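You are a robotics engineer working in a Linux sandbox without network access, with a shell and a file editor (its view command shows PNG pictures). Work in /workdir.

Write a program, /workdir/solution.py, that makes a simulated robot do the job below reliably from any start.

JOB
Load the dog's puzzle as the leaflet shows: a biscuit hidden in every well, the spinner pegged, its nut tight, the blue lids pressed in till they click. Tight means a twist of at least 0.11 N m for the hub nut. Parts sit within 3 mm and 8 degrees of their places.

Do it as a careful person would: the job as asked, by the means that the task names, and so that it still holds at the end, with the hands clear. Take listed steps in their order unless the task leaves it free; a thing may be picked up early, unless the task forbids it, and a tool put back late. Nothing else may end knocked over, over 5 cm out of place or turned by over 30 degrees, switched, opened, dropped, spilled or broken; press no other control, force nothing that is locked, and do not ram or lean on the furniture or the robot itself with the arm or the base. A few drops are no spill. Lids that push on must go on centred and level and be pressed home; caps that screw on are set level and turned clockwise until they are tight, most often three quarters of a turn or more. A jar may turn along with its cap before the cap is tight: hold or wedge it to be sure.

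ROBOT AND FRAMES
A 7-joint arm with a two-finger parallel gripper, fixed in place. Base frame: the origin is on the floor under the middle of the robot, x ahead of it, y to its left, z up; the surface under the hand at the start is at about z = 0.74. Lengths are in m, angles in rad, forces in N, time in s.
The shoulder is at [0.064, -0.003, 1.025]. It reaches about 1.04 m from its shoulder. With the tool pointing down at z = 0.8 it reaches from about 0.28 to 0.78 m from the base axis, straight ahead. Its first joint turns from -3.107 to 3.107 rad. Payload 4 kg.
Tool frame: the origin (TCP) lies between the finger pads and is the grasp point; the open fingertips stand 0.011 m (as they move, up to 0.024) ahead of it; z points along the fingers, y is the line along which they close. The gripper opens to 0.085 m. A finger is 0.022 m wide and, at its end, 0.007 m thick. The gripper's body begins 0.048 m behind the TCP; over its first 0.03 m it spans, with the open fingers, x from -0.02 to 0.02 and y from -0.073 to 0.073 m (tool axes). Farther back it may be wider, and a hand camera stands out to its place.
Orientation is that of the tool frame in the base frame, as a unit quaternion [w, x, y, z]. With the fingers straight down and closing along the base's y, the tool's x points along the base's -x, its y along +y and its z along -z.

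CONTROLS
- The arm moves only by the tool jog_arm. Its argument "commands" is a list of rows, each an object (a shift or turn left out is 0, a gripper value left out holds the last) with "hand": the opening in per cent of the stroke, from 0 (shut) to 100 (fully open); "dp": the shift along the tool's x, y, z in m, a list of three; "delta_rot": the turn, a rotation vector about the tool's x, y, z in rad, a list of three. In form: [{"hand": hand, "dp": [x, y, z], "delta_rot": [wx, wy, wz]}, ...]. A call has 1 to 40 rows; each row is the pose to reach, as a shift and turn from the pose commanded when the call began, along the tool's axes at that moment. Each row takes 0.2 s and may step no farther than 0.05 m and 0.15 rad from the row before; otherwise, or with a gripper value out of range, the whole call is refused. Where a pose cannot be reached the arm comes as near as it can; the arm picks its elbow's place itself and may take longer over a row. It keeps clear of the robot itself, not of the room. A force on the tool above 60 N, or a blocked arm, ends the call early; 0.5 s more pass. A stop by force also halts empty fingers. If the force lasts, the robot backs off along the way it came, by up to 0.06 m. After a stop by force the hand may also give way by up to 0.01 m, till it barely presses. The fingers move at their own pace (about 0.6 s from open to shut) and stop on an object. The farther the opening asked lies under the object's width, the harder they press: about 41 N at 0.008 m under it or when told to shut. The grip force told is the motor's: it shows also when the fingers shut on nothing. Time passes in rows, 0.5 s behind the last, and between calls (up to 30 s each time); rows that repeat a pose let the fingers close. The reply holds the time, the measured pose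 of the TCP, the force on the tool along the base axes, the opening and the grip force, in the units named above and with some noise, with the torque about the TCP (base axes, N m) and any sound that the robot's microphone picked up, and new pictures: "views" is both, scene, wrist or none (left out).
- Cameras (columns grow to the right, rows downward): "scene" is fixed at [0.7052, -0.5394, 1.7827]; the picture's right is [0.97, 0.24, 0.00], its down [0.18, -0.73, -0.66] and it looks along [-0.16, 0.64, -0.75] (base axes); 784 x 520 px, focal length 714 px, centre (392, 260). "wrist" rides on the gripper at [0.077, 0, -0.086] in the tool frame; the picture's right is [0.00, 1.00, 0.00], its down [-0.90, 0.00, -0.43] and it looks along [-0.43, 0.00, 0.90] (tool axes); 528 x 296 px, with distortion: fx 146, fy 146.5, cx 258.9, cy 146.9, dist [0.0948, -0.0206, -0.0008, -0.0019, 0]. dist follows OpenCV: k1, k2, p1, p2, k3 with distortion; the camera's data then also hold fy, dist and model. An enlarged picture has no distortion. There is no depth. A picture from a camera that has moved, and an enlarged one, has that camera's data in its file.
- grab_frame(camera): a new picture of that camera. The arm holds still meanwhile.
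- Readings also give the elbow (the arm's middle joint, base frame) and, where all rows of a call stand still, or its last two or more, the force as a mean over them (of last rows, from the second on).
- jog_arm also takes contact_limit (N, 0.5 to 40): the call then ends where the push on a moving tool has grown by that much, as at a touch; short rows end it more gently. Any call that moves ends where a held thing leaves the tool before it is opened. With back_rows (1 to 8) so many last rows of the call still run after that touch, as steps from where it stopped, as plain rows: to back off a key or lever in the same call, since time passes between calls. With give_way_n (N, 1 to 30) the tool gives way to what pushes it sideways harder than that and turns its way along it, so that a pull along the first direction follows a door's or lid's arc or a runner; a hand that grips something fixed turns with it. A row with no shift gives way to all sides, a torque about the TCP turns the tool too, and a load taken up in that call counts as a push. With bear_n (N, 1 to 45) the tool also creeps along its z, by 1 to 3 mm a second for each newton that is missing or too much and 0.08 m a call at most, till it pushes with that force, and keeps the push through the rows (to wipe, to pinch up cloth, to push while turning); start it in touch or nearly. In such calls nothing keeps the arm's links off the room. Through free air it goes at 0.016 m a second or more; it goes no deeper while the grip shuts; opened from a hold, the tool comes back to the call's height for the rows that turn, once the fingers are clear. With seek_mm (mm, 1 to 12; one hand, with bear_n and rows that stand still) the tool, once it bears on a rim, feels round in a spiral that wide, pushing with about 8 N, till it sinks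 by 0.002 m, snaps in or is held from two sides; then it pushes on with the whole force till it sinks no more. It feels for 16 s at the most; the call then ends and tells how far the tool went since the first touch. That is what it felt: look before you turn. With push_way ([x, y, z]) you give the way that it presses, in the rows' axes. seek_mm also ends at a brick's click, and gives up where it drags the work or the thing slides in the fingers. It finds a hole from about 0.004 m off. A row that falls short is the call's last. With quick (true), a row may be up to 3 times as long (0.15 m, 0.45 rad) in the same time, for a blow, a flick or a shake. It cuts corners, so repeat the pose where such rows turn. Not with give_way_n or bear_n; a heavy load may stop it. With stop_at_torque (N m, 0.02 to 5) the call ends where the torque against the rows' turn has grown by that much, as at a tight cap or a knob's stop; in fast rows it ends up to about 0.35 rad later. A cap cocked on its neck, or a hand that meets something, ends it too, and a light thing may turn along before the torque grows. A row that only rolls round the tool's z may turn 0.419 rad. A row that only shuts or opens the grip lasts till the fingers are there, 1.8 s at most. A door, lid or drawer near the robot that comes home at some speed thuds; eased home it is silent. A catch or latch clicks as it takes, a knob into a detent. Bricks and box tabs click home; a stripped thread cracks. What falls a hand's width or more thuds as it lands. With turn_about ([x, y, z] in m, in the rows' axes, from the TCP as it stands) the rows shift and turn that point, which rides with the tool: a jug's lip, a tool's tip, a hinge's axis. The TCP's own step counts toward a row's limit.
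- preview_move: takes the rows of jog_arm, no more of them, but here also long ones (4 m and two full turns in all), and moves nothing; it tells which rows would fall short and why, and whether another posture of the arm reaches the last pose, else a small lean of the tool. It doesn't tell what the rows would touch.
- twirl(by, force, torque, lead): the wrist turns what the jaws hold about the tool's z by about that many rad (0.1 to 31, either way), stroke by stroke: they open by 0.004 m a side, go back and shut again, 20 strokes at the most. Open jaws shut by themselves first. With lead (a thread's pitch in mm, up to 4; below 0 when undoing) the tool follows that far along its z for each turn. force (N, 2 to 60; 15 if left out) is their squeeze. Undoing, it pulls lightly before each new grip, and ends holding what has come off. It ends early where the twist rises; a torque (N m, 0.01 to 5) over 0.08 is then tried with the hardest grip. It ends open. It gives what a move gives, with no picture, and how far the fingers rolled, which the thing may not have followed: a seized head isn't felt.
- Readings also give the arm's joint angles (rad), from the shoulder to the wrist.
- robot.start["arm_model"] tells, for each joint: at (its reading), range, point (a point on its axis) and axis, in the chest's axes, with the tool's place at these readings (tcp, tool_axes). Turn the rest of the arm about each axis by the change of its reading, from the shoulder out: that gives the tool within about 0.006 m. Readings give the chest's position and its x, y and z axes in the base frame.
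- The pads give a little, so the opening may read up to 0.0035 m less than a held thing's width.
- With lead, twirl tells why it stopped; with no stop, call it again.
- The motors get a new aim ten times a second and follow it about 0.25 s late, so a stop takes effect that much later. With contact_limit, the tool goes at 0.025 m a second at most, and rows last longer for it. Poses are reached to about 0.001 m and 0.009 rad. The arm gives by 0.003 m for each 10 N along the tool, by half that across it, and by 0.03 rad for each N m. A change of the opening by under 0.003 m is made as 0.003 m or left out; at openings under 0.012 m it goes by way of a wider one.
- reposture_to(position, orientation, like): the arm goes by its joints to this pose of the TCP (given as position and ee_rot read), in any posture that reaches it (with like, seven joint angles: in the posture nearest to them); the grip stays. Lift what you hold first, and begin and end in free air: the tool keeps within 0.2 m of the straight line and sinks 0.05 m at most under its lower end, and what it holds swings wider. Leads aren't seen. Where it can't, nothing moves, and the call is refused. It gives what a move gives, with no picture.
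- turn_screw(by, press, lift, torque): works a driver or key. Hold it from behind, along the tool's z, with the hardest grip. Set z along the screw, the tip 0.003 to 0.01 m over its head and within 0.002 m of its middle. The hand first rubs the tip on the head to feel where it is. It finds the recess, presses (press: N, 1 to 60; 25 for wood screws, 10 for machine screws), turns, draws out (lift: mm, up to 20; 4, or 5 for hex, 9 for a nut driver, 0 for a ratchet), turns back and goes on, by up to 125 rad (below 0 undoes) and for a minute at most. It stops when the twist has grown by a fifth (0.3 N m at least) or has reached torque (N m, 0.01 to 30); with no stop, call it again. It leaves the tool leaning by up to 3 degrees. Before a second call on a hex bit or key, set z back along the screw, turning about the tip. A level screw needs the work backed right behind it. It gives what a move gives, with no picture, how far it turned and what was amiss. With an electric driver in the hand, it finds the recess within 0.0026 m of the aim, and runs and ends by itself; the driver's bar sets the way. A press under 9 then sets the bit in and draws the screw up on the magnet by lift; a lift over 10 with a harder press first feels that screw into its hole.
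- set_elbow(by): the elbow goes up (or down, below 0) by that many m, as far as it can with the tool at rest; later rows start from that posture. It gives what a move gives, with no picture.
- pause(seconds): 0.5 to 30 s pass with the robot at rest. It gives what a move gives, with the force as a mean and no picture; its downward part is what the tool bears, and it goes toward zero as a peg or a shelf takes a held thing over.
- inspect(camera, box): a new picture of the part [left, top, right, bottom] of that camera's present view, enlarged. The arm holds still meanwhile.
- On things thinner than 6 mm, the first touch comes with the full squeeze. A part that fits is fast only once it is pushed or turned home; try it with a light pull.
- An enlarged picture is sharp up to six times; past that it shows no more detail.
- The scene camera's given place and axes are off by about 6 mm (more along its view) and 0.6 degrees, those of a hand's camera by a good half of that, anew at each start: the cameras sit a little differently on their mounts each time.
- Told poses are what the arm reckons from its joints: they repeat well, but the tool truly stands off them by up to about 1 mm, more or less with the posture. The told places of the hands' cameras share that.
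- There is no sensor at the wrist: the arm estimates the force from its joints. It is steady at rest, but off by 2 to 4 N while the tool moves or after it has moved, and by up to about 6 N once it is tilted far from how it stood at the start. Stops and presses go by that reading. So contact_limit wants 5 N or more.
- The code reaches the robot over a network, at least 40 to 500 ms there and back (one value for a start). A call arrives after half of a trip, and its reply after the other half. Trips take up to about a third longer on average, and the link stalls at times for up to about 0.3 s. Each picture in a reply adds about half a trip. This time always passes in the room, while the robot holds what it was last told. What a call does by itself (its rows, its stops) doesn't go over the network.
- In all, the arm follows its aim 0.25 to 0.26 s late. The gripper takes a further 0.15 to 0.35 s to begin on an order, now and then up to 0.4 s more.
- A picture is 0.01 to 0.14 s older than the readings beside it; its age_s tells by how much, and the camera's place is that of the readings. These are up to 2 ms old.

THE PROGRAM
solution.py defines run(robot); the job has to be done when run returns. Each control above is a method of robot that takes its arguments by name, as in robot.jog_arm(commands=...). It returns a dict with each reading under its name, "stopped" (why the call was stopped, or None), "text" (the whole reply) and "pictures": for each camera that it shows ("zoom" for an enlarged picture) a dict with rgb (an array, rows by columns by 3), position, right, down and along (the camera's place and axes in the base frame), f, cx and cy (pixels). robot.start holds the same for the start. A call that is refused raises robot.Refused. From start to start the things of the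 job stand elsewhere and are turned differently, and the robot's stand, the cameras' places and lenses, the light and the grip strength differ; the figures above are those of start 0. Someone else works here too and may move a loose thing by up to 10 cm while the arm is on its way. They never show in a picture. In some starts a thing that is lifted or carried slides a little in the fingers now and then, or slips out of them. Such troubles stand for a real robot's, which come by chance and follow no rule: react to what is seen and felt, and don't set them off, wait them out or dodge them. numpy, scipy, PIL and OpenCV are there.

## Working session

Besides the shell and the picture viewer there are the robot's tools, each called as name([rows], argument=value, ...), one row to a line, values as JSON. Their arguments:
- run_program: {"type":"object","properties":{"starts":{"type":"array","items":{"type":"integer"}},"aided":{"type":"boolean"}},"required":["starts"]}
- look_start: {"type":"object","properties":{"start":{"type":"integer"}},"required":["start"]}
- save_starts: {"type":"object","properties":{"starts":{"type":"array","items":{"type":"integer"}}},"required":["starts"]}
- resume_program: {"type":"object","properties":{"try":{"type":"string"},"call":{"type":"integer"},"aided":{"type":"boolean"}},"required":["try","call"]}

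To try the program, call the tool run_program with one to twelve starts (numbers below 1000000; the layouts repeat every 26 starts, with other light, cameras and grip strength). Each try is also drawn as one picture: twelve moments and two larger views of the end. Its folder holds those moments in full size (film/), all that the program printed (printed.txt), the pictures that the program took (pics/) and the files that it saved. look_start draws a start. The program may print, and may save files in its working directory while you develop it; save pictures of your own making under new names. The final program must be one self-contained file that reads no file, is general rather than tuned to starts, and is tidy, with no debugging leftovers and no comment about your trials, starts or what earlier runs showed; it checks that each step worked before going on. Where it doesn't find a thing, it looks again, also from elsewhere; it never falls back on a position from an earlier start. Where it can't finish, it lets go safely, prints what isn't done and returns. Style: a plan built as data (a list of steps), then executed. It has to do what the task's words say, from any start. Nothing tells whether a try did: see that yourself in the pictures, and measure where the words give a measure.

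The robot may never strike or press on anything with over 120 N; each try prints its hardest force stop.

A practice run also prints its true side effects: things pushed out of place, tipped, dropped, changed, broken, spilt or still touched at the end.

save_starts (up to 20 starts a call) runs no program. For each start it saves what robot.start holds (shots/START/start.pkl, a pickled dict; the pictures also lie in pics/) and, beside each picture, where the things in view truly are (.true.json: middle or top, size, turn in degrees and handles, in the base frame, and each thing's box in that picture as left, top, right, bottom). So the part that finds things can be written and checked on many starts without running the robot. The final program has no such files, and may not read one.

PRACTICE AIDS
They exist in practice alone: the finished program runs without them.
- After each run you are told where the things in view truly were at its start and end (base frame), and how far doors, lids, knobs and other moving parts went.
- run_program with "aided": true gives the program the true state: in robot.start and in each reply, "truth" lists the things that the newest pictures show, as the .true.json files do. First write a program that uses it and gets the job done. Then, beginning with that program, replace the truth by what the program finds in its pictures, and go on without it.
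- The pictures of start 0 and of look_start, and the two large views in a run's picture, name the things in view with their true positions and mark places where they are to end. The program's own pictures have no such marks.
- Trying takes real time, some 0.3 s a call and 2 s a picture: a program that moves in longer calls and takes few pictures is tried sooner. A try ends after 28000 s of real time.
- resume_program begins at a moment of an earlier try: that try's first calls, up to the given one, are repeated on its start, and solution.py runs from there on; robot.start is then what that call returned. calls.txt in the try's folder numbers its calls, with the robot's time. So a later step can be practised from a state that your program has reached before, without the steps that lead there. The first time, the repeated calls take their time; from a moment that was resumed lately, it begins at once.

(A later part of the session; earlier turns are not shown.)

```bash
cd /workdir && cat src/30_vision.py src/35_find.py
```

```text
# ----------------------------------------------------------------------------------------- pictures and edge fits

class Mount:
    """Where a camera sits in the frame that carries it."""

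    def __init__(self, frame):
        self.frame = frame


def told_camera(picture):
    frame = pose(picture['position'])
    frame[:3, :3] = Rotation.from_matrix(np.c_[picture['right'], picture['down'], picture['along']]).as_matrix()
    return frame


class View:
    """A picture without distortion. The hand's camera is carried by the tool, the scene camera by the base."""

    def __init__(self, picture, mount, carrier=np.eye(4), hidden_by=()):
        self.rgb = np.asarray(picture['rgb'])
        self.focal = float(picture['f'])
        self.centre = np.array([picture['cx'], picture['cy']], float)
        self.mount, self.carrier = mount, carrier
        self.log = np.log(cv2.GaussianBlur(self.rgb.astype(np.float32), (0, 0), 0.8) + 25)
        self.hand_mask = self.cover(hidden_by, 3)

    def camera(self):
        return self.carrier @ self.mount.frame

    def project(self, points, camera=None):
        seen = apply(inv(self.camera() if camera is None else camera), points)
        return self.centre + self.focal * seen[..., :2] / np.maximum(seen[..., 2:], 0.005)

    def scale(self, point):
        """Pixels for a metre at this point."""
        return self.focal / max(apply(inv(self.camera()), point)[2], 0.02)

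    def on_level(self, pixel, z):
        """The point at height z that this pixel shows."""
        camera = self.camera()
        ray = camera[:3, :3] @ np.r_[(np.asarray(pixel) - self.centre) / self.focal, 1]
        return camera[:3, 3] + ray * (z - camera[2, 3]) / ray[2]

    def cover(self, solids, margin=0):
        """The mask of what these convex pieces cover."""
        mask = np.zeros(self.rgb.shape[:2], np.uint8)
        for solid in solids:
            hull = cv2.convexHull(np.clip(self.project(solid), -4000, 4000).round().astype(np.int32))
            cv2.fillConvexPoly(mask, hull, 1)
        return cv2.dilate(mask, np.ones((2 * margin + 1,) * 2, np.uint8))

    def hidden(self, covered_by=()):
        """The mask of the hand and of these pieces."""
        return self.hand_mask | self.cover(covered_by, 3) if len(covered_by) else self.hand_mask

    def channel(self, tint):
        return self.log @ np.array(tint, np.float32)


def sample(image, pixels, outside=np.nan):
    return ndimage.map_coordinates(image, [pixels[..., 1], pixels[..., 0]], order=1, cval=outside, output=float)


def rim_samples(view, frame, rims):
    """Rim points (in frame), their pixels, and the picture's direction across the rim."""
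    points, outward = rims[:, :3], rims[:, 3:]
    pixels = view.project(apply(frame, points))
    along = view.project(apply(frame, points + 1e-4 * np.cross(UP, outward))) - pixels
    across = np.c_[along[:, 1], -along[:, 0]] / (norm(along, axis=1)[:, None] + 1e-12)
    away = view.project(apply(frame, points + 1e-4 * outward)) - pixels
    return points, pixels, across * np.sign((across * away).sum(1))[:, None]


def outline_samples(view, frame, solids):
    """The like for the outline of convex pieces, with the directions pointing into them."""
    corners = [view.project(apply(frame, solid)).astype(np.float32) for solid in solids]
    hulls = [cv2.convexHull(c, returnPoints=False).ravel() for c in corners]
    found = []
    for solid, corner, first in zip(solids, corners, hulls):
        second = np.roll(first, -1)
        step = corner[second] - corner[first]
        length = norm(step, axis=1) + 1e-6
        run = np.r_[0, np.cumsum(length)]
        at = np.linspace(0, run[-1], int(np.clip(run[-1] / 4, 40, 160)), endpoint=False)
        edge = np.searchsorted(run, at, 'right') - 1
        share = ((at - run[edge]) / length[edge])[:, None]
        points = solid[first[edge]] * (1 - share) + solid[second[edge]] * share
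        pixels = view.project(apply(frame, points))
        free = np.ones(len(at), bool)
        for other, hull in zip(corners, hulls):
            if other is not corner:
                free &= [cv2.pointPolygonTest(other[hull], (float(u), float(v)), True) < -1 for u, v in pixels]
        found.append((points[free], pixels[free], (np.c_[-step[edge, 1], step[edge, 0]] / length[edge, None])[free]))
    return [np.concatenate(column) for column in zip(*found)]


@dataclass
class Edges:
    """Model points matched to the edges of one picture."""
    view: View
    points: np.ndarray
    across: np.ndarray
    found_at: np.ndarray
    visible: int

    def misses(self, frame, camera=None):
        return (self.view.project(apply(frame, self.points), camera) * self.across).sum(1) - self.found_at


def match_edges(view, image, samples, hidden, reach, least, signed=True):
    """Looks across each sample, reach pixels either way, for the steepest rise of the image."""
    points, pixels, across = samples
    offsets = np.arange(-2 * np.ceil(reach), 2 * np.ceil(reach) + 1) / 2
    line = pixels[:, None] + offsets[None, :, None] * across[:, None]
    visible = sample(hidden, pixels, 1) == 0
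    left, right = (sample(image, line + side * across[:, None, ::-1] * (1, -1)) for side in (-1, 1))
    slope = np.gradient(left + right, axis=1)
    slope = np.nan_to_num(slope if signed else abs(slope)) * (sample(hidden, line, 1) == 0)
    peaks = slope > least + 0.75 * abs(left - right)
    peaks[:, 1:-1] &= (slope[:, 1:-1] >= slope[:, :-2]) & (slope[:, 1:-1] > slope[:, 2:])
    peaks[:, [0, -1]] = False
    best = np.argmax(peaks * slope * (1 - 0.5 * (offsets / offsets[-1]) ** 2), axis=1).clip(1, len(offsets) - 2)
    before, peak, after = (slope[np.arange(len(best)), best + k] for k in (-1, 0, 1))
    offset = offsets[best] + 0.25 * np.clip((before - after) / (before - 2 * peak + after - 1e-9), -1, 1)
    good = visible & peaks.any(axis=1)
    return Edges(view, points[good], across[good], ((pixels * across).sum(1) + offset)[good], int(visible.sum()))


def board_matcher(view, covered_by=()):
    """A function that matches the board's rims in this picture, for a pose and a reach in m."""
    image = view.channel((0, 0.7, 0.3))

    def match(frame, reach):
        hidden = view.hidden([*covered_by, apply(frame, STUD_SOLID)])
        return match_edges(view, image, rim_samples(view, frame, BOARD_EDGES), hidden,
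                           max(2.5, reach * view.scale(frame[:3, 3])), 0.015)
    return match


def part_matcher(view, kind, floor=0.0):
    """The like for a part's outline above a floor and for the near side of its rims.

    A biscuit may be lighter or darker than the table.
    """
    image = view.channel(kind.tint)

    def match(frame, reach):
        outline = outline_samples(view, frame, kind.solids)
        samples = [[column[apply(frame, outline[0])[:, 2] > floor] for column in outline]]
        eye = apply(inv(frame), view.camera()[:3, 3])
        for rim in kind.rims if eye[2] > kind.height else ():
            found = rim_samples(view, frame, rim[rim[:, 3:] @ eye > 0])
            over = view.cover([apply(frame, solid) for solid in kind.solids if solid[:, 2].max() > rim[0, 2] + 1 * MM], 2)
            samples.append([column[sample(over, found[1], 1) == 0] for column in found])
        return match_edges(view, image, [np.concatenate(column) for column in zip(*samples)], view.hidden(),
                           max(2.5, reach * view.scale(frame[:3, 3])), 0.01, signed=kind is not BISCUIT)
    return match


def top_matcher(view, kind):
    """The like for the top of a biscuit in a well, which is lighter than the gap round it."""
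    image = -view.channel(kind.tint)

    def match(frame, reach):
        return match_edges(view, image, rim_samples(view, frame, kind.rims[0]), view.hidden(),
                           max(2.5, reach * view.scale(frame[:3, 3])), 0.015)
    return match


def solve(misses, start, spreads, tolerance):
    """Robust Gauss-Newton steps; spreads tell how far each unknown may be expected to lie from zero."""
    x = start.copy()
    for _ in range(4):
        miss = misses(x)
        slopes = np.stack([(misses(x + step) - miss) / 1e-6 for step in 1e-6 * np.eye(len(x))], axis=1)
        weights = 0.5 / (1 + (miss / tolerance) ** 2)
        x -= np.linalg.solve(slopes.T @ (weights[:, None] * slopes) + np.diag(spreads ** -2.0),
                             slopes.T @ (weights * miss) + x / spreads ** 2)
    return x


def fit_pose(matchers, guess, spreads, reaches, axes=None, mount_spreads=()):
    """Fits a pose to edges. Returns it and, for each picture, the share of the visible edges that lie on the model.

    The spreads are those of a shift and a turn along axes (a pose; the guess if left out). With mount_spreads the
    camera's mount is fitted too, and updated.
    """
    axes = guess if axes is None else axes
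    rest = inv(axes) @ guess
    spreads = np.r_[spreads, mount_spreads]
    x, frame, edges = np.zeros(len(spreads)), guess, []

    def misses(trial):
        moved = axes @ pose(trial[:3], trial[3:6]) @ rest
        change = pose(trial[6:9] - x[6:9], trial[9:] - x[9:]) if len(mount_spreads) else np.eye(4)
        return np.concatenate([e.misses(moved, e.view.camera() @ change) for e in edges])

    for reach in reaches:
        edges = [match(frame, reach) for match in matchers]
        better = solve(misses, x, spreads, max(0.6, 0.25 * reach * edges[0].view.scale(frame[:3, 3])))
        if len(mount_spreads):
            mount = edges[0].view.mount
            mount.frame = mount.frame @ pose(better[6:9] - x[6:9], better[9:] - x[9:])
        x = better
        frame = axes @ pose(x[:3], x[3:6]) @ rest
    shares = [(abs(e.misses(frame)) < max(1.0, 0.35 * MM * e.view.scale(frame[:3, 3]))).sum() / max(e.visible, 30)
              for e in edges]
    return frame, np.array(shares)


class Grid:
    """A square piece of a level plane, as seen from above: rows run along y, columns along x."""

    def __init__(self, middle, half, cell):
        self.corner, self.cell = np.asarray(middle[:2]) - half, cell
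        self.size = int(round(2 * half / cell)) + 1
        self.xy = self.corner + cell * np.stack(np.meshgrid(*[np.arange(self.size)] * 2), axis=-1)

    def cells(self, points):
        return (np.asarray(points)[..., :2] - self.corner) / self.cell

    def warp(self, view, image, z, outside=0):
        """The image of a view as it would lie on the plane at height z."""
        camera = inv(view.camera())
        onto = np.c_[camera[:3, 0] * self.cell, camera[:3, 1] * self.cell, apply(camera, np.r_[self.corner, z])]
        lens = np.array([[view.focal, 0, view.centre[0]], [0, view.focal, view.centre[1]], [0, 0, 1]])
        top = cv2.warpPerspective(image, lens @ onto, (self.size,) * 2, flags=cv2.INTER_LINEAR | cv2.WARP_INVERSE_MAP,
                                  borderMode=cv2.BORDER_REPLICATE if outside is None else cv2.BORDER_CONSTANT,
                                  borderValue=outside or 0)
        if outside is not None:
            steps = np.arange(self.size)
            top[onto[2, 0] * steps + onto[2, 1] * steps[:, None] + onto[2, 2] <= 0] = outside
        return top

    def seen(self, view, z, covered_by=()):
        free = 1 - view.hidden(covered_by)
        return self.warp(view, free.astype(np.float32), z) > 0.99


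def board_pattern(cell, yaw):
    """The board from above, light with dark wells on a darker ground."""
    half = int(0.17 / cell)
    grid = Grid((0, 0), half * cell, cell)
    xy = grid.xy @ spin(yaw)[:2, :2]
    beyond = (abs(xy) - BOARD_HALF).max(axis=-1)
    pattern = np.where(beyond < 0, 1.0, 0.0)
    for spot, radius in [(w, 14) for w in SPINNER_WELLS + TRACK_WELLS] + [(w, 17) for w in LID_WELLS] + [(PEG_HOLE, 7)]:
        pattern[norm(xy - np.array(spot) * MM, axis=-1) < radius * MM] = 0
    region = beyond < 0.012
    pattern = (pattern - ndimage.gaussian_filter(pattern, 0.012 / cell)) * region
    pattern[region] -= pattern[region].mean()
    return pattern.astype(np.float32)


def search_board(view, z, middle, half, covered_by=()):
    """The pose at which the board fits this picture best, and the share of its edges that do."""
    grid = Grid(middle, half, 4 * MM)
    top = grid.warp(view, view.channel((0, 0.7, 0.3)), z, None)
    detail = np.tanh((top - cv2.GaussianBlur(top, (0, 0), 3)) / 0.12) * grid.seen(view, z, covered_by)
    guesses = []
    for yaw in np.arange(0, 2 * np.pi, np.pi / 45):
        score = cv2.filter2D(detail.astype(np.float32), -1, board_pattern(grid.cell, yaw), borderType=cv2.BORDER_CONSTANT)
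        _, best, _, (column, row) = cv2.minMaxLoc(score)
        guesses.append((best, pose([*grid.xy[row, column], z], (0, 0, yaw))))
    guesses.sort(key=lambda guess: -guess[0])
    fits = [fit_pose([board_matcher(view, covered_by)], guess, (0.02, 0.02, 0.01, 0.01, 0.01, 0.1),
                     np.array([8, 5, 3, 2, 1]) * MM) for _, guess in guesses[:5]]
    frame, shares = max(fits, key=lambda fit: fit[1][0])
    return frame, shares[0]


# -------------------------------------------------------------------------------------------------- finding parts

def spot_parts(kind, views, grid, level, covered_by):
    """Spots that stand out all round as such a part would, the clearest first."""
    total, count = np.zeros((2, grid.size, grid.size))
    face = level + kind.face
    ring = (kind.radius + 4 * MM) / grid.cell * np.array([heading(a)[1::-1] for a in np.arange(12) * np.pi / 6])
    disc = cv2.getStructuringElement(cv2.MORPH_ELLIPSE, (2 * int(0.9 * kind.radius / grid.cell) + 1,) * 2)
    for view in views:
        top = grid.warp(view, view.channel(kind.tint), face, None)
        seen = ndimage.minimum_filter(grid.seen(view, face, covered_by), int(min(1.5 * kind.radius, 0.03) / grid.cell))
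        around = np.sort([np.roll(top, tuple(step), (0, 1)) for step in ring.round().astype(int)], axis=0)
        total += seen * (cv2.filter2D(top, -1, disc / disc.sum()) - around[-6:-2].mean(axis=0))
        count += seen
    score = total / np.maximum(count + 0.5, 1)
    peaks = (score == ndimage.maximum_filter(score, int(2.5 * kind.radius / grid.cell))) & (score > kind.contrast)
    return grid.xy[peaks][np.argsort(-score[peaks])]


def resting(kind, xy, level, tilt=0.0, towards=0.0):
    """A part that rests on a level with its middle over xy, tipped towards a direction."""
    frame = spin(towards) @ pitch(tilt)
    middle = apply(frame, UP * kind.height / 2)
    lowest = apply(frame, np.vstack(kind.solids))[:, 2].min()
    return Part(kind, shifted(frame, (xy[0] - middle[0], xy[1] - middle[1], level - lowest)))


def showing(views, part):
    """Those of the views that show this part free of the hand and the picture's border."""
    corners = block((-1, 1), (-1, 1), [0]) * min(0.7 * part.kind.radius, 13 * MM) + part.middle()
    return [view for view in views if sample(view.hidden(), view.project(corners), 1).max() == 0]


def clearest(parts):
    return max(parts, key=lambda part: part.share)


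def refit(guess, views, slack, sink, tip, matcher=part_matcher):
    """Fits a part that may lie off the guess by about slack sideways, sink in height and tip in its tilt."""
    kind = guess.kind
    turn = max(0.3 if kind.sides else 1e-4, tip * np.sin(tilt_of(guess.pose)))
    frame, shares = fit_pose([matcher(view, kind) for view in views], guess.pose, (slack, slack, sink, tip, tip, turn),
                             np.r_[np.geomspace(1.3 * slack, 1 * MM, 4), 0.8 * MM], pose(guess.middle()))
    return Part(kind, frame, shares.mean())


def turns_of(part, views):
    """The turns of a part about its own axis that are worth a fit: for the spinner, that which shows its holes."""
    kind = part.kind
    if kind is not SPINNER:
        yaws = np.arange(0, 2 * np.pi / kind.sides, 0.4) if kind.sides else [0]
        return [Part(kind, part.pose @ spin(yaw)) for yaw in yaws]
    holes = np.vstack([rim[:, :3] - rim[:, 3:] * inward for rim in kind.rims[:2] for inward in (3 * MM, 6 * MM)])
    frames = [part.pose @ spin(yaw) for yaw in np.arange(0, 2 * np.pi, 0.04)]
    points, paleness = np.array([apply(frame, holes) for frame in frames]), 0
    for view in views:
        green = sample(np.where(view.hidden(), np.nan, view.channel(kind.tint)), view.project(points))
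        if np.isfinite(green).any():
            paleness += np.nansum(np.nanmedian(green) - green, axis=1)
    return [Part(kind, frames[np.argmax(paleness)])]


def fit_upright(kind, views, xy, level, matcher=part_matcher):
    guess = resting(kind, xy, level)
    sink = 4 * MM if kind is BISCUIT else 1 * MM
    if kind in (SPINNER, PEG):
        guess = refit(guess, views, 12 * MM, sink, 0.002, matcher)
    return clearest(refit(turned, views, 5 * MM, sink, 0.002, matcher) for turned in turns_of(guess, views))


def fit_resting(kind, views, xy, level):
    """Fits a part near xy on a level, however it lies there."""
    upright = fit_upright(kind, views, xy, level)
    if upright.share > 0.85 or not kind.tilts:
        return upright
    tipped = clearest(refit(resting(kind, xy, level, tilt, towards), views, 6 * MM, 3 * MM, 0.25)
                      for tilt in kind.tilts for towards in np.arange(10) * np.pi / 5)
    tipped = refit(tipped, views, 2 * MM, 2 * MM, 0.25)
    if kind is BISCUIT and tilt_of(tipped.pose) > np.pi / 2:
        tipped.pose = tipped.pose @ pose(kind.height * UP, (np.pi, 0, 0))
    return tipped if tipped.share > upright.share + 0.08 else upright


def find_parts(kind, views, grid, level, covered_by, tipped):
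    """Parts of this kind that the pictures show on a level; with tipped, also those that don't stand upright."""
    found = []
    for rank, xy in enumerate(spot_parts(kind, views, grid, level, covered_by)[:60 if kind is BISCUIT else 10]):
        near = showing(views, resting(kind, xy, level))
        if near:
            fit = fit_resting if tipped and rank < (15 if kind is BISCUIT else 5) else fit_upright
            found.append(fit(kind, near, xy, level))
    return [part for part in found if part.share > (0.42 if part.upright() else 0.55)]
```

```bash
cd /workdir && cat src/36_room.py src/40_arm.py src/45_plan.py
```

```text
# ------------------------------------------------------------------------------------------------------ obstacles

REDNESS, LIGHTNESS = (1, -1, 0), (0.4, 0.4, 0.2)


def outside(*beyond):
    """The distance from a body, given how far a point lies beyond each of its bounds; below zero inside."""
    return norm(np.clip(beyond, 0, None), axis=0) + np.max(beyond, axis=0).clip(None, 0)


@dataclass
class Slab:
    """A wall, or a card that leans back. Its frame stands in the middle of its foot, with x pointing out of it."""
    foot: np.ndarray
    half_length: float
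    slope: float

    def distances(self, points):
        x, y, z = apply(inv(self.foot), points).T
        ahead, beside = x * np.sin(self.slope) + z * np.cos(self.slope), abs(y) - self.half_length
        return outside(ahead, beside)

    def solid(self):
        back, top = -0.3 * np.cos(self.slope), 0.3 * np.sin(self.slope)
        return apply(self.foot, [(x, y, z) for x, z in ((0, 0), (back, top)) for y in (-self.half_length, self.half_length)])


def slope_of(views, foot, half_length):
    """The slope at which the pictures agree on what is printed behind a foot line; upright where they never do."""
    along, up = np.meshgrid(np.arange(-half_length, half_length, 3 * MM), np.arange(0.02, 0.17, 3 * MM))
    lights = [np.where(view.hidden(), np.nan, view.channel(LIGHTNESS)) for view in views]
    best = (0.45, np.pi / 2)
    for slope in np.radians(np.arange(40, 85, 1.5)):
        points = apply(foot, np.stack([-up * np.cos(slope), along, up * np.sin(slope)], axis=-1))
        faces = [sample(light, view.project(points)) for view, light in zip(views, lights)]
        faces = [face - ndimage.gaussian_filter(face, 3, truncate=2) for face in faces]
        pairs = np.hstack([np.array([a.ravel(), b.ravel()]) for a, b in combinations(faces, 2)])
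        pairs = pairs[:, np.isfinite(pairs).all(axis=0)]
        if pairs.shape[1] > 500 and pairs.std() > 0.04:
            best = max(best, (np.corrcoef(pairs)[0, 1], slope))
    return best[1]


def find_slabs(views, board):
    """Walls and cards, from the long straight lines at which the table gives way to something pale in all pictures."""
    table = board[2, 3] - BOARD_THICKNESS
    grid = Grid(board[:3, 3], 0.66, 3 * MM)
    tops = [[np.where(grid.seen(view, table, [board_solid(board)]), grid.warp(view, view.channel(tint), table), np.nan)
             .astype(np.float32) for tint in (REDNESS, LIGHTNESS)] for view in views]
    middle = (grid.size - 1) / 2
    lines = []
    for degrees in np.arange(0, 360):
        turn = cv2.getRotationMatrix2D((middle, middle), float(degrees), 1)
        steps = []
        for top in tops:
            red, light = (cv2.warpAffine(image, turn, image.shape, flags=cv2.INTER_NEAREST, borderValue=np.nan) for image in top)
            steps.append(np.minimum(np.roll(red, -2, 1) - np.roll(red, 2, 1), np.roll(light, 5, 1) - np.roll(light, -5, 1) + 0.05))
        step = np.nan_to_num(np.fmin.reduce(steps)).clip(0, 0.2)[:, :int(middle)]
        step[:, :6] = 0
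        column = step.sum(axis=0).argmax()
        rows = ndimage.binary_closing(ndimage.binary_opening(step[:, column] > 0.07, np.ones(4)), np.ones(25))
        runs, count = ndimage.label(rows)
        if count:
            run = np.flatnonzero(runs == np.bincount(runs)[1:].argmax() + 1)
            offset = (np.array([column, run.mean(), middle]) - middle) * grid.cell
            foot = pose([*board[:2, 3], table], (0, 0, np.radians(degrees))) @ pose(offset)
            lines.append((step[run, column].sum(), foot, len(run) * grid.cell / 2))
    slabs = []
    for _, foot, half_length in sorted(lines, key=lambda found: -found[0]):
        if half_length > 0.13 and all(slab.distances(foot[None, :3, 3])[0] > 0.03 for slab in slabs):
            slope = slope_of(views, foot, half_length)
            slabs.append(Slab(foot, half_length + (0.015 if slope < np.pi / 2 else 0.2), slope))
    return slabs


def find_jars(views, board):
    """Open jars as (x, y, radius, top), from their pale rims, which line up in the pictures at the right height."""
    table = board[2, 3] - BOARD_THICKNESS
    grid = Grid(board[:3, 3], 0.66, 3 * MM)
    distance = np.hypot(*np.mgrid[-15:16, -15:16]) * grid.cell
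    on, off = (np.exp(-((abs(distance - 0.024) - away) / 0.003) ** 2) for away in (0, 0.009))
    ring = on / on.sum() - off / off.sum()
    levels = table + np.arange(0.08, 0.15, 0.004)
    scores = []
    for level in levels:
        ridges = [cv2.morphologyEx(grid.warp(view, view.channel((-0.3, 0, 1)), level, None), cv2.MORPH_TOPHAT, np.ones((5, 5)))
                  .clip(0, 0.15) * grid.seen(view, level) for view in views]
        scores.append(np.sort([cv2.filter2D(ridge, -1, ring) for ridge in ridges], axis=0)[-2])
    best, level = np.max(scores, axis=0), levels[np.argmax(scores, axis=0)]
    peaks = (best == ndimage.maximum_filter(best, 31)) & (best > 0.05)
    return [(x, y, 0.036, top + 0.005) for (x, y), top in zip(grid.xy[peaks], level[peaks])]


# ------------------------------------------------------------------------------------------------------------ arm

SHOULDER = np.array([0.06, 0.0, 1.025])
UPPER_ARM, FOREARM, HAND_LENGTH = 0.4208, 0.3143, 0.3095
STROKE = 0.085
JOINT_LOWS = np.array([-3.0, -2.1, -3.0, 0.15, -3.0, 0.2, -2.85])
JOINT_HIGHS = np.array([3.0, 2.1, 3.0, 2.45, 3.0, 1.98, 2.85])
CAMERA_MOUNT = pose((0.0768, 0, -0.0863)) @ pitch(-0.4448) @ spin(np.pi / 2)


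def azimuth(place):
    return np.arctan2(place[1] - SHOULDER[1], place[0] - SHOULDER[0])


def radius_of(place):
    return norm(place[:2] - SHOULDER[:2])


def posture(tool, slack=0.0):
    """The joint angles for this pose of the tool, with the elbow up; None if it is out of reach."""
    wrist = tool[:3, 3] - HAND_LENGTH * tool[:3, 2] - SHOULDER
    bend = (wrist @ wrist - UPPER_ARM ** 2 - FOREARM ** 2) / (2 * UPPER_ARM * FOREARM)
    if abs(bend) >= 1:
        return None
    base, elbow = np.arctan2(wrist[1], wrist[0]), np.arccos(bend)
    lift = np.arctan2(norm(wrist[:2]), wrist[2]) - np.arctan2(FOREARM * np.sin(elbow), UPPER_ARM + FOREARM * bend)
    hand = (spin(base) @ pitch(lift + elbow)).T @ tool
    joints = np.array([base, lift, 0, elbow, -np.arctan2(hand[1, 2], hand[0, 2]), np.arccos(np.clip(hand[2, 2], -1, 1)),
                       np.arctan2(hand[2, 1], hand[2, 0])])
    return joints if (joints > JOINT_LOWS - slack).all() and (joints < JOINT_HIGHS + slack).all() else None


def tool_at(joints):
    frame = pose(SHOULDER, (0, 0, joints[0]))
    for (bend, twist), length in zip(joints[1:].reshape(3, 2), (UPPER_ARM, FOREARM, HAND_LENGTH)):
        frame = frame @ pitch(bend) @ pose(length * UP, -twist * UP)
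    return frame @ spin(np.pi)


def line(start, end, step, turn_step=0.12):
    """Poses on the straight way from start to end, without the start."""
    way = inv(start) @ end
    turn = turn_of(way)
    count = int(np.ceil(max(norm(way[:3, 3]) / step, norm(turn) / turn_step, 1)))
    return [start @ pose(way[:3, 3] * share, turn * share) for share in np.arange(1, count + 1) / count]


class Arm:
    """The robot's controls in terms of poses. It keeps the pose last commanded (aim) and the one read (tool)."""

    def __init__(self, robot):
        self.robot = robot
        self.lens = robot.start['pictures']['wrist']
        self.mount = Mount(CAMERA_MOUNT)
        self.note(robot.start)
        self.aim = self.tool

    def note(self, reply):
        w, x, y, z = reply['ee_rot']
        self.tool = pose(reply['position'], Rotation.from_quat([x, y, z, w]).as_rotvec())
        self.joints = np.array(reply['joint angles'])
        self.gap = reply['finger_gap']
        self.force = np.array(reply['force'])
        self.stopped = reply['stopped']
        self.text = reply['text']

    def jog(self, poses, gap=None, **options):
        """Runs through these poses; returns whether it got to the end."""
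        for first in range(0, len(poses), 40):
            steps = [inv(self.aim) @ p for p in poses[first:first + 40]]
            rows = [{'dp': step[:3, 3].tolist(), 'delta_rot': turn_of(step).tolist()} for step in steps]
            if gap is not None:
                rows = [{**row, 'hand': float(np.clip(100 * gap / STROKE, 0, 100))} for row in rows]
            self.note(self.robot.jog_arm(commands=rows, **options))
            self.aim = self.tool if self.stopped else self.aim @ steps[-1]
            if self.stopped:
                return False
        return True

    def move(self, target, step=0.02, gap=None, **options):
        return self.jog(line(self.aim, target, step) + [target] * 2, gap, **options)

    def bear(self, force, poses=()):
        """Goes down till it pushes with this force, and runs through the poses while it does."""
        self.jog([*poses] or [self.aim] * 2, bear_n=force, push_way=(-self.aim[2, :3]).tolist())
        self.aim = shifted(self.aim, UP * (self.tool - self.aim)[2, 3])

    def open_to(self, gap):
        self.jog([self.aim] * 3, gap)

    def swing(self, target, like=None):
        """Goes to a pose by the joints."""
        x, y, z, w = Rotation.from_matrix(target[:3, :3]).as_quat()
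        like = posture(target) if like is None else like
        self.note(self.robot.reposture_to(position=target[:3, 3].tolist(), orientation=[w, x, y, z], like=like.tolist()))
        self.aim = self.tool if self.stopped else target
        return not self.stopped

    def twirl(self, **options):
        self.note(self.robot.twirl(**options))
        self.aim = self.tool

    def rest(self, seconds=0.5):
        self.note(self.robot.pause(seconds=seconds))

    def look(self, points=None, most_zoom=5.0):
        """An enlarged picture of the hand's camera that takes in these points, or all that it sees."""
        size = np.array(self.lens['rgb'].shape[1::-1], float)
        middle, zoom = size / 2, 1.0
        if points is not None:
            seen = apply(inv(self.tool @ self.mount.frame), points)
            rays = np.c_[np.clip(seen[:, :2] / np.maximum(seen[:, 2:], 0.01), -1.6, 1.6), np.ones(len(seen))]
            lens = np.array([[self.lens['f'], 0, self.lens['cx']], [0, self.lens['fy'], self.lens['cy']], [0, 0, 1]])
            pixels = cv2.projectPoints(rays, np.zeros(3), np.zeros(3), lens, np.asarray(self.lens['dist']))[0][:, 0]
            low, high = pixels.min(axis=0).clip(0, size), pixels.max(axis=0).clip(0, size)
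            middle, zoom = (low + high) / 2, np.clip((size / (high - low + 1)).min(), 1, most_zoom)
        half = size / zoom / 2
        middle = middle.clip(half, size - half)
        box = np.r_[middle - half, middle + half].round().astype(int).tolist()
        picture = self.robot.inspect(camera='wrist', box=box)['pictures']['zoom']
        carrier = told_camera(picture) @ inv(CAMERA_MOUNT)
        carrier[:3, 3] = self.tool[:3, 3]
        return View(picture, self.mount, carrier, [apply(carrier, solid) for solid in hand_solids(self.gap)])


# ------------------------------------------------------------------------------------------------- ways and grips

TRAVEL = 0.085          # how high over the table parts are carried: above all that the board may hold
PLAY = 6 * MM           # between each open finger and the part
LEANS = np.r_[0, np.arange(-0.75, -0.1, 0.15), np.arange(0.15, 1.0, 0.1)]
YAWS = np.arange(36) * np.pi / 18


class Room:
    """What is known to stand on the table. Seated parts are kept in the board's frame."""

    def __init__(self, board):
        middle = board[:3, 3]
        outward = heading(azimuth(middle))
        self.board = board
        self.place = board if board[:3, 1] @ outward > 0 else board @ spin(np.pi)       # y points away from the robot
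        self.home = middle - max(0.12, radius_of(middle) - 0.5) * outward + 0.297 * UP  # in free air
        self.slabs, self.jars, self.loose, self.seated = [], [], [], []

    @property
    def table(self):
        return self.board[2, 3] - BOARD_THICKNESS

    def parts_in_board(self):
        return [part.moved(self.board) for part in self.seated]

    def big_solids(self):
        jars = [lathe((r / MM, self.table / MM), (r / MM, top / MM)) + (x, y, 0) for x, y, r, top in self.jars]
        return [board_solid(self.board)] + [slab.solid() for slab in self.slabs] + jars

    def posts(self, without):
        """Upright cylinders (x, y, radius, top) round the jars, the stud and the parts, with a margin."""
        solids = [apply(self.board, STUD_SOLID)]
        for part in self.loose + self.parts_in_board():
            if without is None or part.kind is not without.kind or apart(part.pose, without.pose) > 5 * MM:
                solids += part.solids()
        posts = [(x, y, radius + 8 * MM, top + 8 * MM) for x, y, radius, top in self.jars]
        for solid in solids:
            middle = solid.mean(axis=0)[:2]
            posts.append((*middle, norm(solid[:, :2] - middle, axis=1).max() + 2 * MM, solid[:, 2].max() + 2 * MM))
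        return posts

    def clearance(self, tools, balls, without=None, floor=0.0):
        """For each pose of the tool, how far the balls that it carries keep from everything and from a floor."""
        points = np.concatenate([apply(tool, balls[:, :3]) for tool in tools])
        radii = np.tile(balls[:, 3], len(tools))
        x, y, z = apply(inv(self.board), points).T
        distances = [outside(abs(x) - BOARD_HALF[0], abs(y) - BOARD_HALF[1], z) - 2 * MM]
        distances += [slab.distances(points) - 8 * MM for slab in self.slabs]
        distances += [outside(norm(points[:, :2] - (x, y), axis=1) - radius, points[:, 2] - top)
                      for x, y, radius, top in self.posts(without)]
        distances.append(points[:, 2] - self.table - np.where(radii > 0.02, max(floor, 0.02), floor or -1))
        return (np.min(distances, axis=0) - radii).reshape(len(tools), -1).min(axis=1)

    def rise(self, frame):
        """The way straight up that takes a part from this pose to the height for travel."""
        return UP * max(self.table + TRAVEL - frame[2, 3], 0.015)

    def costs(self, tools, gap, rise, without=None):
        """How awkward it is to work at each of these poses and to rise from it; infinite where it can't be done."""
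        clearance = self.clearance(tools, hand_balls(gap), without)
        costs = np.where(clearance < 0, np.inf, (1 - clearance.clip(0, 0.012) / 0.012) ** 2)
        for index in np.flatnonzero(clearance >= 0):
            costs[index] += strain(tools[index], rise)
        return costs


def strain(tool, rise):
    """How awkward this pose and the way up from it are for the arm."""
    low, high = posture(tool), posture(shifted(tool, rise))
    if low is None or high is None or abs(low - high).max() > 1:
        return np.inf
    lean = np.pi - tilt_of(tool)
    return 3 * lean ** 2 + 4 * max(0, 0.7 - high[3]) ** 2 + 0.02 * low[6] ** 2 + max(0, abs(low[6]) - 2.3) ** 2


def grip_at(part, yaw, lean):
    """The tool's pose for gripping a part: the low corners of the pads reach down as far as is safe."""
    kind = part.kind
    spot = apply(part.pose, kind.waist * UP)
    spot[2] = part.bottom() + (kind.grip_floor if part.upright() else 7 * MM)
    across = -7 * MM * np.clip(lean / 0.35, -1, 1)
    spot[2] += (11 * MM - abs(across)) * abs(np.sin(lean))
    return tool_pose(spot, yaw, lean) @ pose((-across, 0, -fingertip(kind.width)))


def grip_yaws(part):
    """The directions in which the pads lie flat on the part."""
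    if not part.upright():
        return np.arctan2(part.pose[1, 2], part.pose[0, 2]) + np.array([0, np.pi])
    if part.kind is NUT:
        return yaw_of(part.pose) + np.pi / 2 + np.arange(6) * np.pi / 3
    return YAWS


def seatings(kind, seat, hold):
    """The tool's poses that bring a part, held at hold in the tool's frame, to a seat; and what each costs extra."""
    yaws = np.arange(4) * np.pi / 2 if kind is SLIDER else YAWS
    about = pose(apply(hold, UP * kind.height / 2))
    tips = (0, -0.3, 0.3) if kind is BISCUIT else (0,)
    tools = [seat @ spin(yaw) @ inv(hold) @ about @ pitch(tip) @ inv(about) for tip in tips for yaw in yaws]
    extra = np.repeat(np.abs(tips) * 5, len(yaws))
    if kind is SPINNER:
        extra = extra + 1.5 * (yaws != 0)
    return tools, extra


def best_seating(room, kind, seat, hold):
    """The cost and the tool's pose of the best way to bring a held part to a seat."""
    tools, extra = seatings(kind, seat, hold)
    costs = room.costs(tools, kind.width + PLAY, room.rise(seat)) + extra
    return costs.min(), tools[costs.argmin()]


def best_grip(room, part, seat=None, leans=LEANS):
    """The cost and the tool's pose of the best grip on a part, among those that let it be brought to the seat."""
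    tools = [grip_at(part, yaw, lean) for lean in leans for yaw in grip_yaws(part)]
    costs = room.costs(tools, part.kind.width + 2 * PLAY, room.rise(part.pose), part)
    best, known = (np.inf, None), {}
    for index in np.argsort(costs):
        if costs[index] >= best[0]:
            break
        hold = inv(tools[index]) @ part.pose
        alike = index if part.kind in (SPINNER, SLIDER) else round(hold[0, 2], 2)
        if alike not in known:
            known[alike] = 0 if seat is None else best_seating(room, part.kind, seat, hold)[0]
        if costs[index] + known[alike] < best[0]:
            best = (costs[index] + known[alike], tools[index])
    return best


def held_balls(held):
    """Balls that cover a part in the hand."""
    if held is None:
        return np.zeros((0, 4))
    points = np.vstack([solid[::4] for solid in held.solids()])
    return np.c_[points, np.full(len(points), 2 * MM)]


def sweep(start, end):
    """The tool's poses on the way from one posture to another."""
    count = int(np.ceil(abs(end - start) @ (40, 40, 20, 30, 15, 15, 9))) + 1
    return [tool_at(start + (end - start) * share) for share in np.arange(1, count + 1) / count]


def find_way(room, start, goal, balls):
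    """Postures that lead from one pose of the tool to another clear of everything, as low as that can be done."""
    ends = [posture(start, slack=0.15), posture(goal)]
    if ends[0] is None or ends[1] is None:
        raise Trouble('the place is out of reach')
    nodes = list(ends)
    for tool, joints in zip((start, goal), ends):
        inward = -heading(azimuth(tool[:3, 3]))
        nodes += [posture(shifted(tool, rise * UP + back * inward))
                  for rise, back in ((0.04, 0), (0.04, 0.03), (0.11, 0.03), (0.11, 0.12), (0.2, 0.1))]
        nodes.append(posture(tool_pose(room.home, azimuth(room.home) + np.clip(joints[6], -2.8, 2.8))))
    nodes = [node for node in nodes if node is not None]
    floor = TRAVEL - 0.015
    least = min(4 * MM, room.clearance([start, goal], balls, floor=floor).min() - 1 * MM)
    lengths = np.array([[0.3 + norm((a - b) * (1, 1, 1, 1, 0.4, 0.4, 0.2)) for a in nodes] for b in nodes])
    while True:
        totals, before = dijkstra(lengths, indices=0, return_predecessors=True)
        if not np.isfinite(totals[1]):
            raise Trouble('there is no clear way')
        way = [1]
        while way[0]:
            way.insert(0, before[way[0]])
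        legs = [sweep(nodes[a], nodes[b]) for a, b in zip(way, way[1:])]
        blocked = [index for index, leg in enumerate(legs) if room.clearance(leg, balls, floor=floor).min() < least]
        if not blocked:
            return [nodes[index] for index in way[1:]]
        for index in blocked:
            lengths[way[index], way[index + 1]] = np.inf


def vantage(room, point, height, yaws, lean):
    """A pose in free air that has the hand's camera this high over a point, or as near to that as can be."""
    options = []
    for share in np.arange(0, 1.01, 0.1):
        place = np.r_[(1 - share) * point[:2] + share * room.home[:2], point[2] + height]
        for yaw in yaws:
            tool = tool_pose(place, yaw, lean)
            options.append((share, shifted(tool, place - (tool @ CAMERA_MOUNT)[:3, 3])))
    shares, tools = zip(*options)
    costs = room.costs(tools, STROKE, 0 * UP) + 3 * np.array(shares)
    return tools[costs.argmin()]
```

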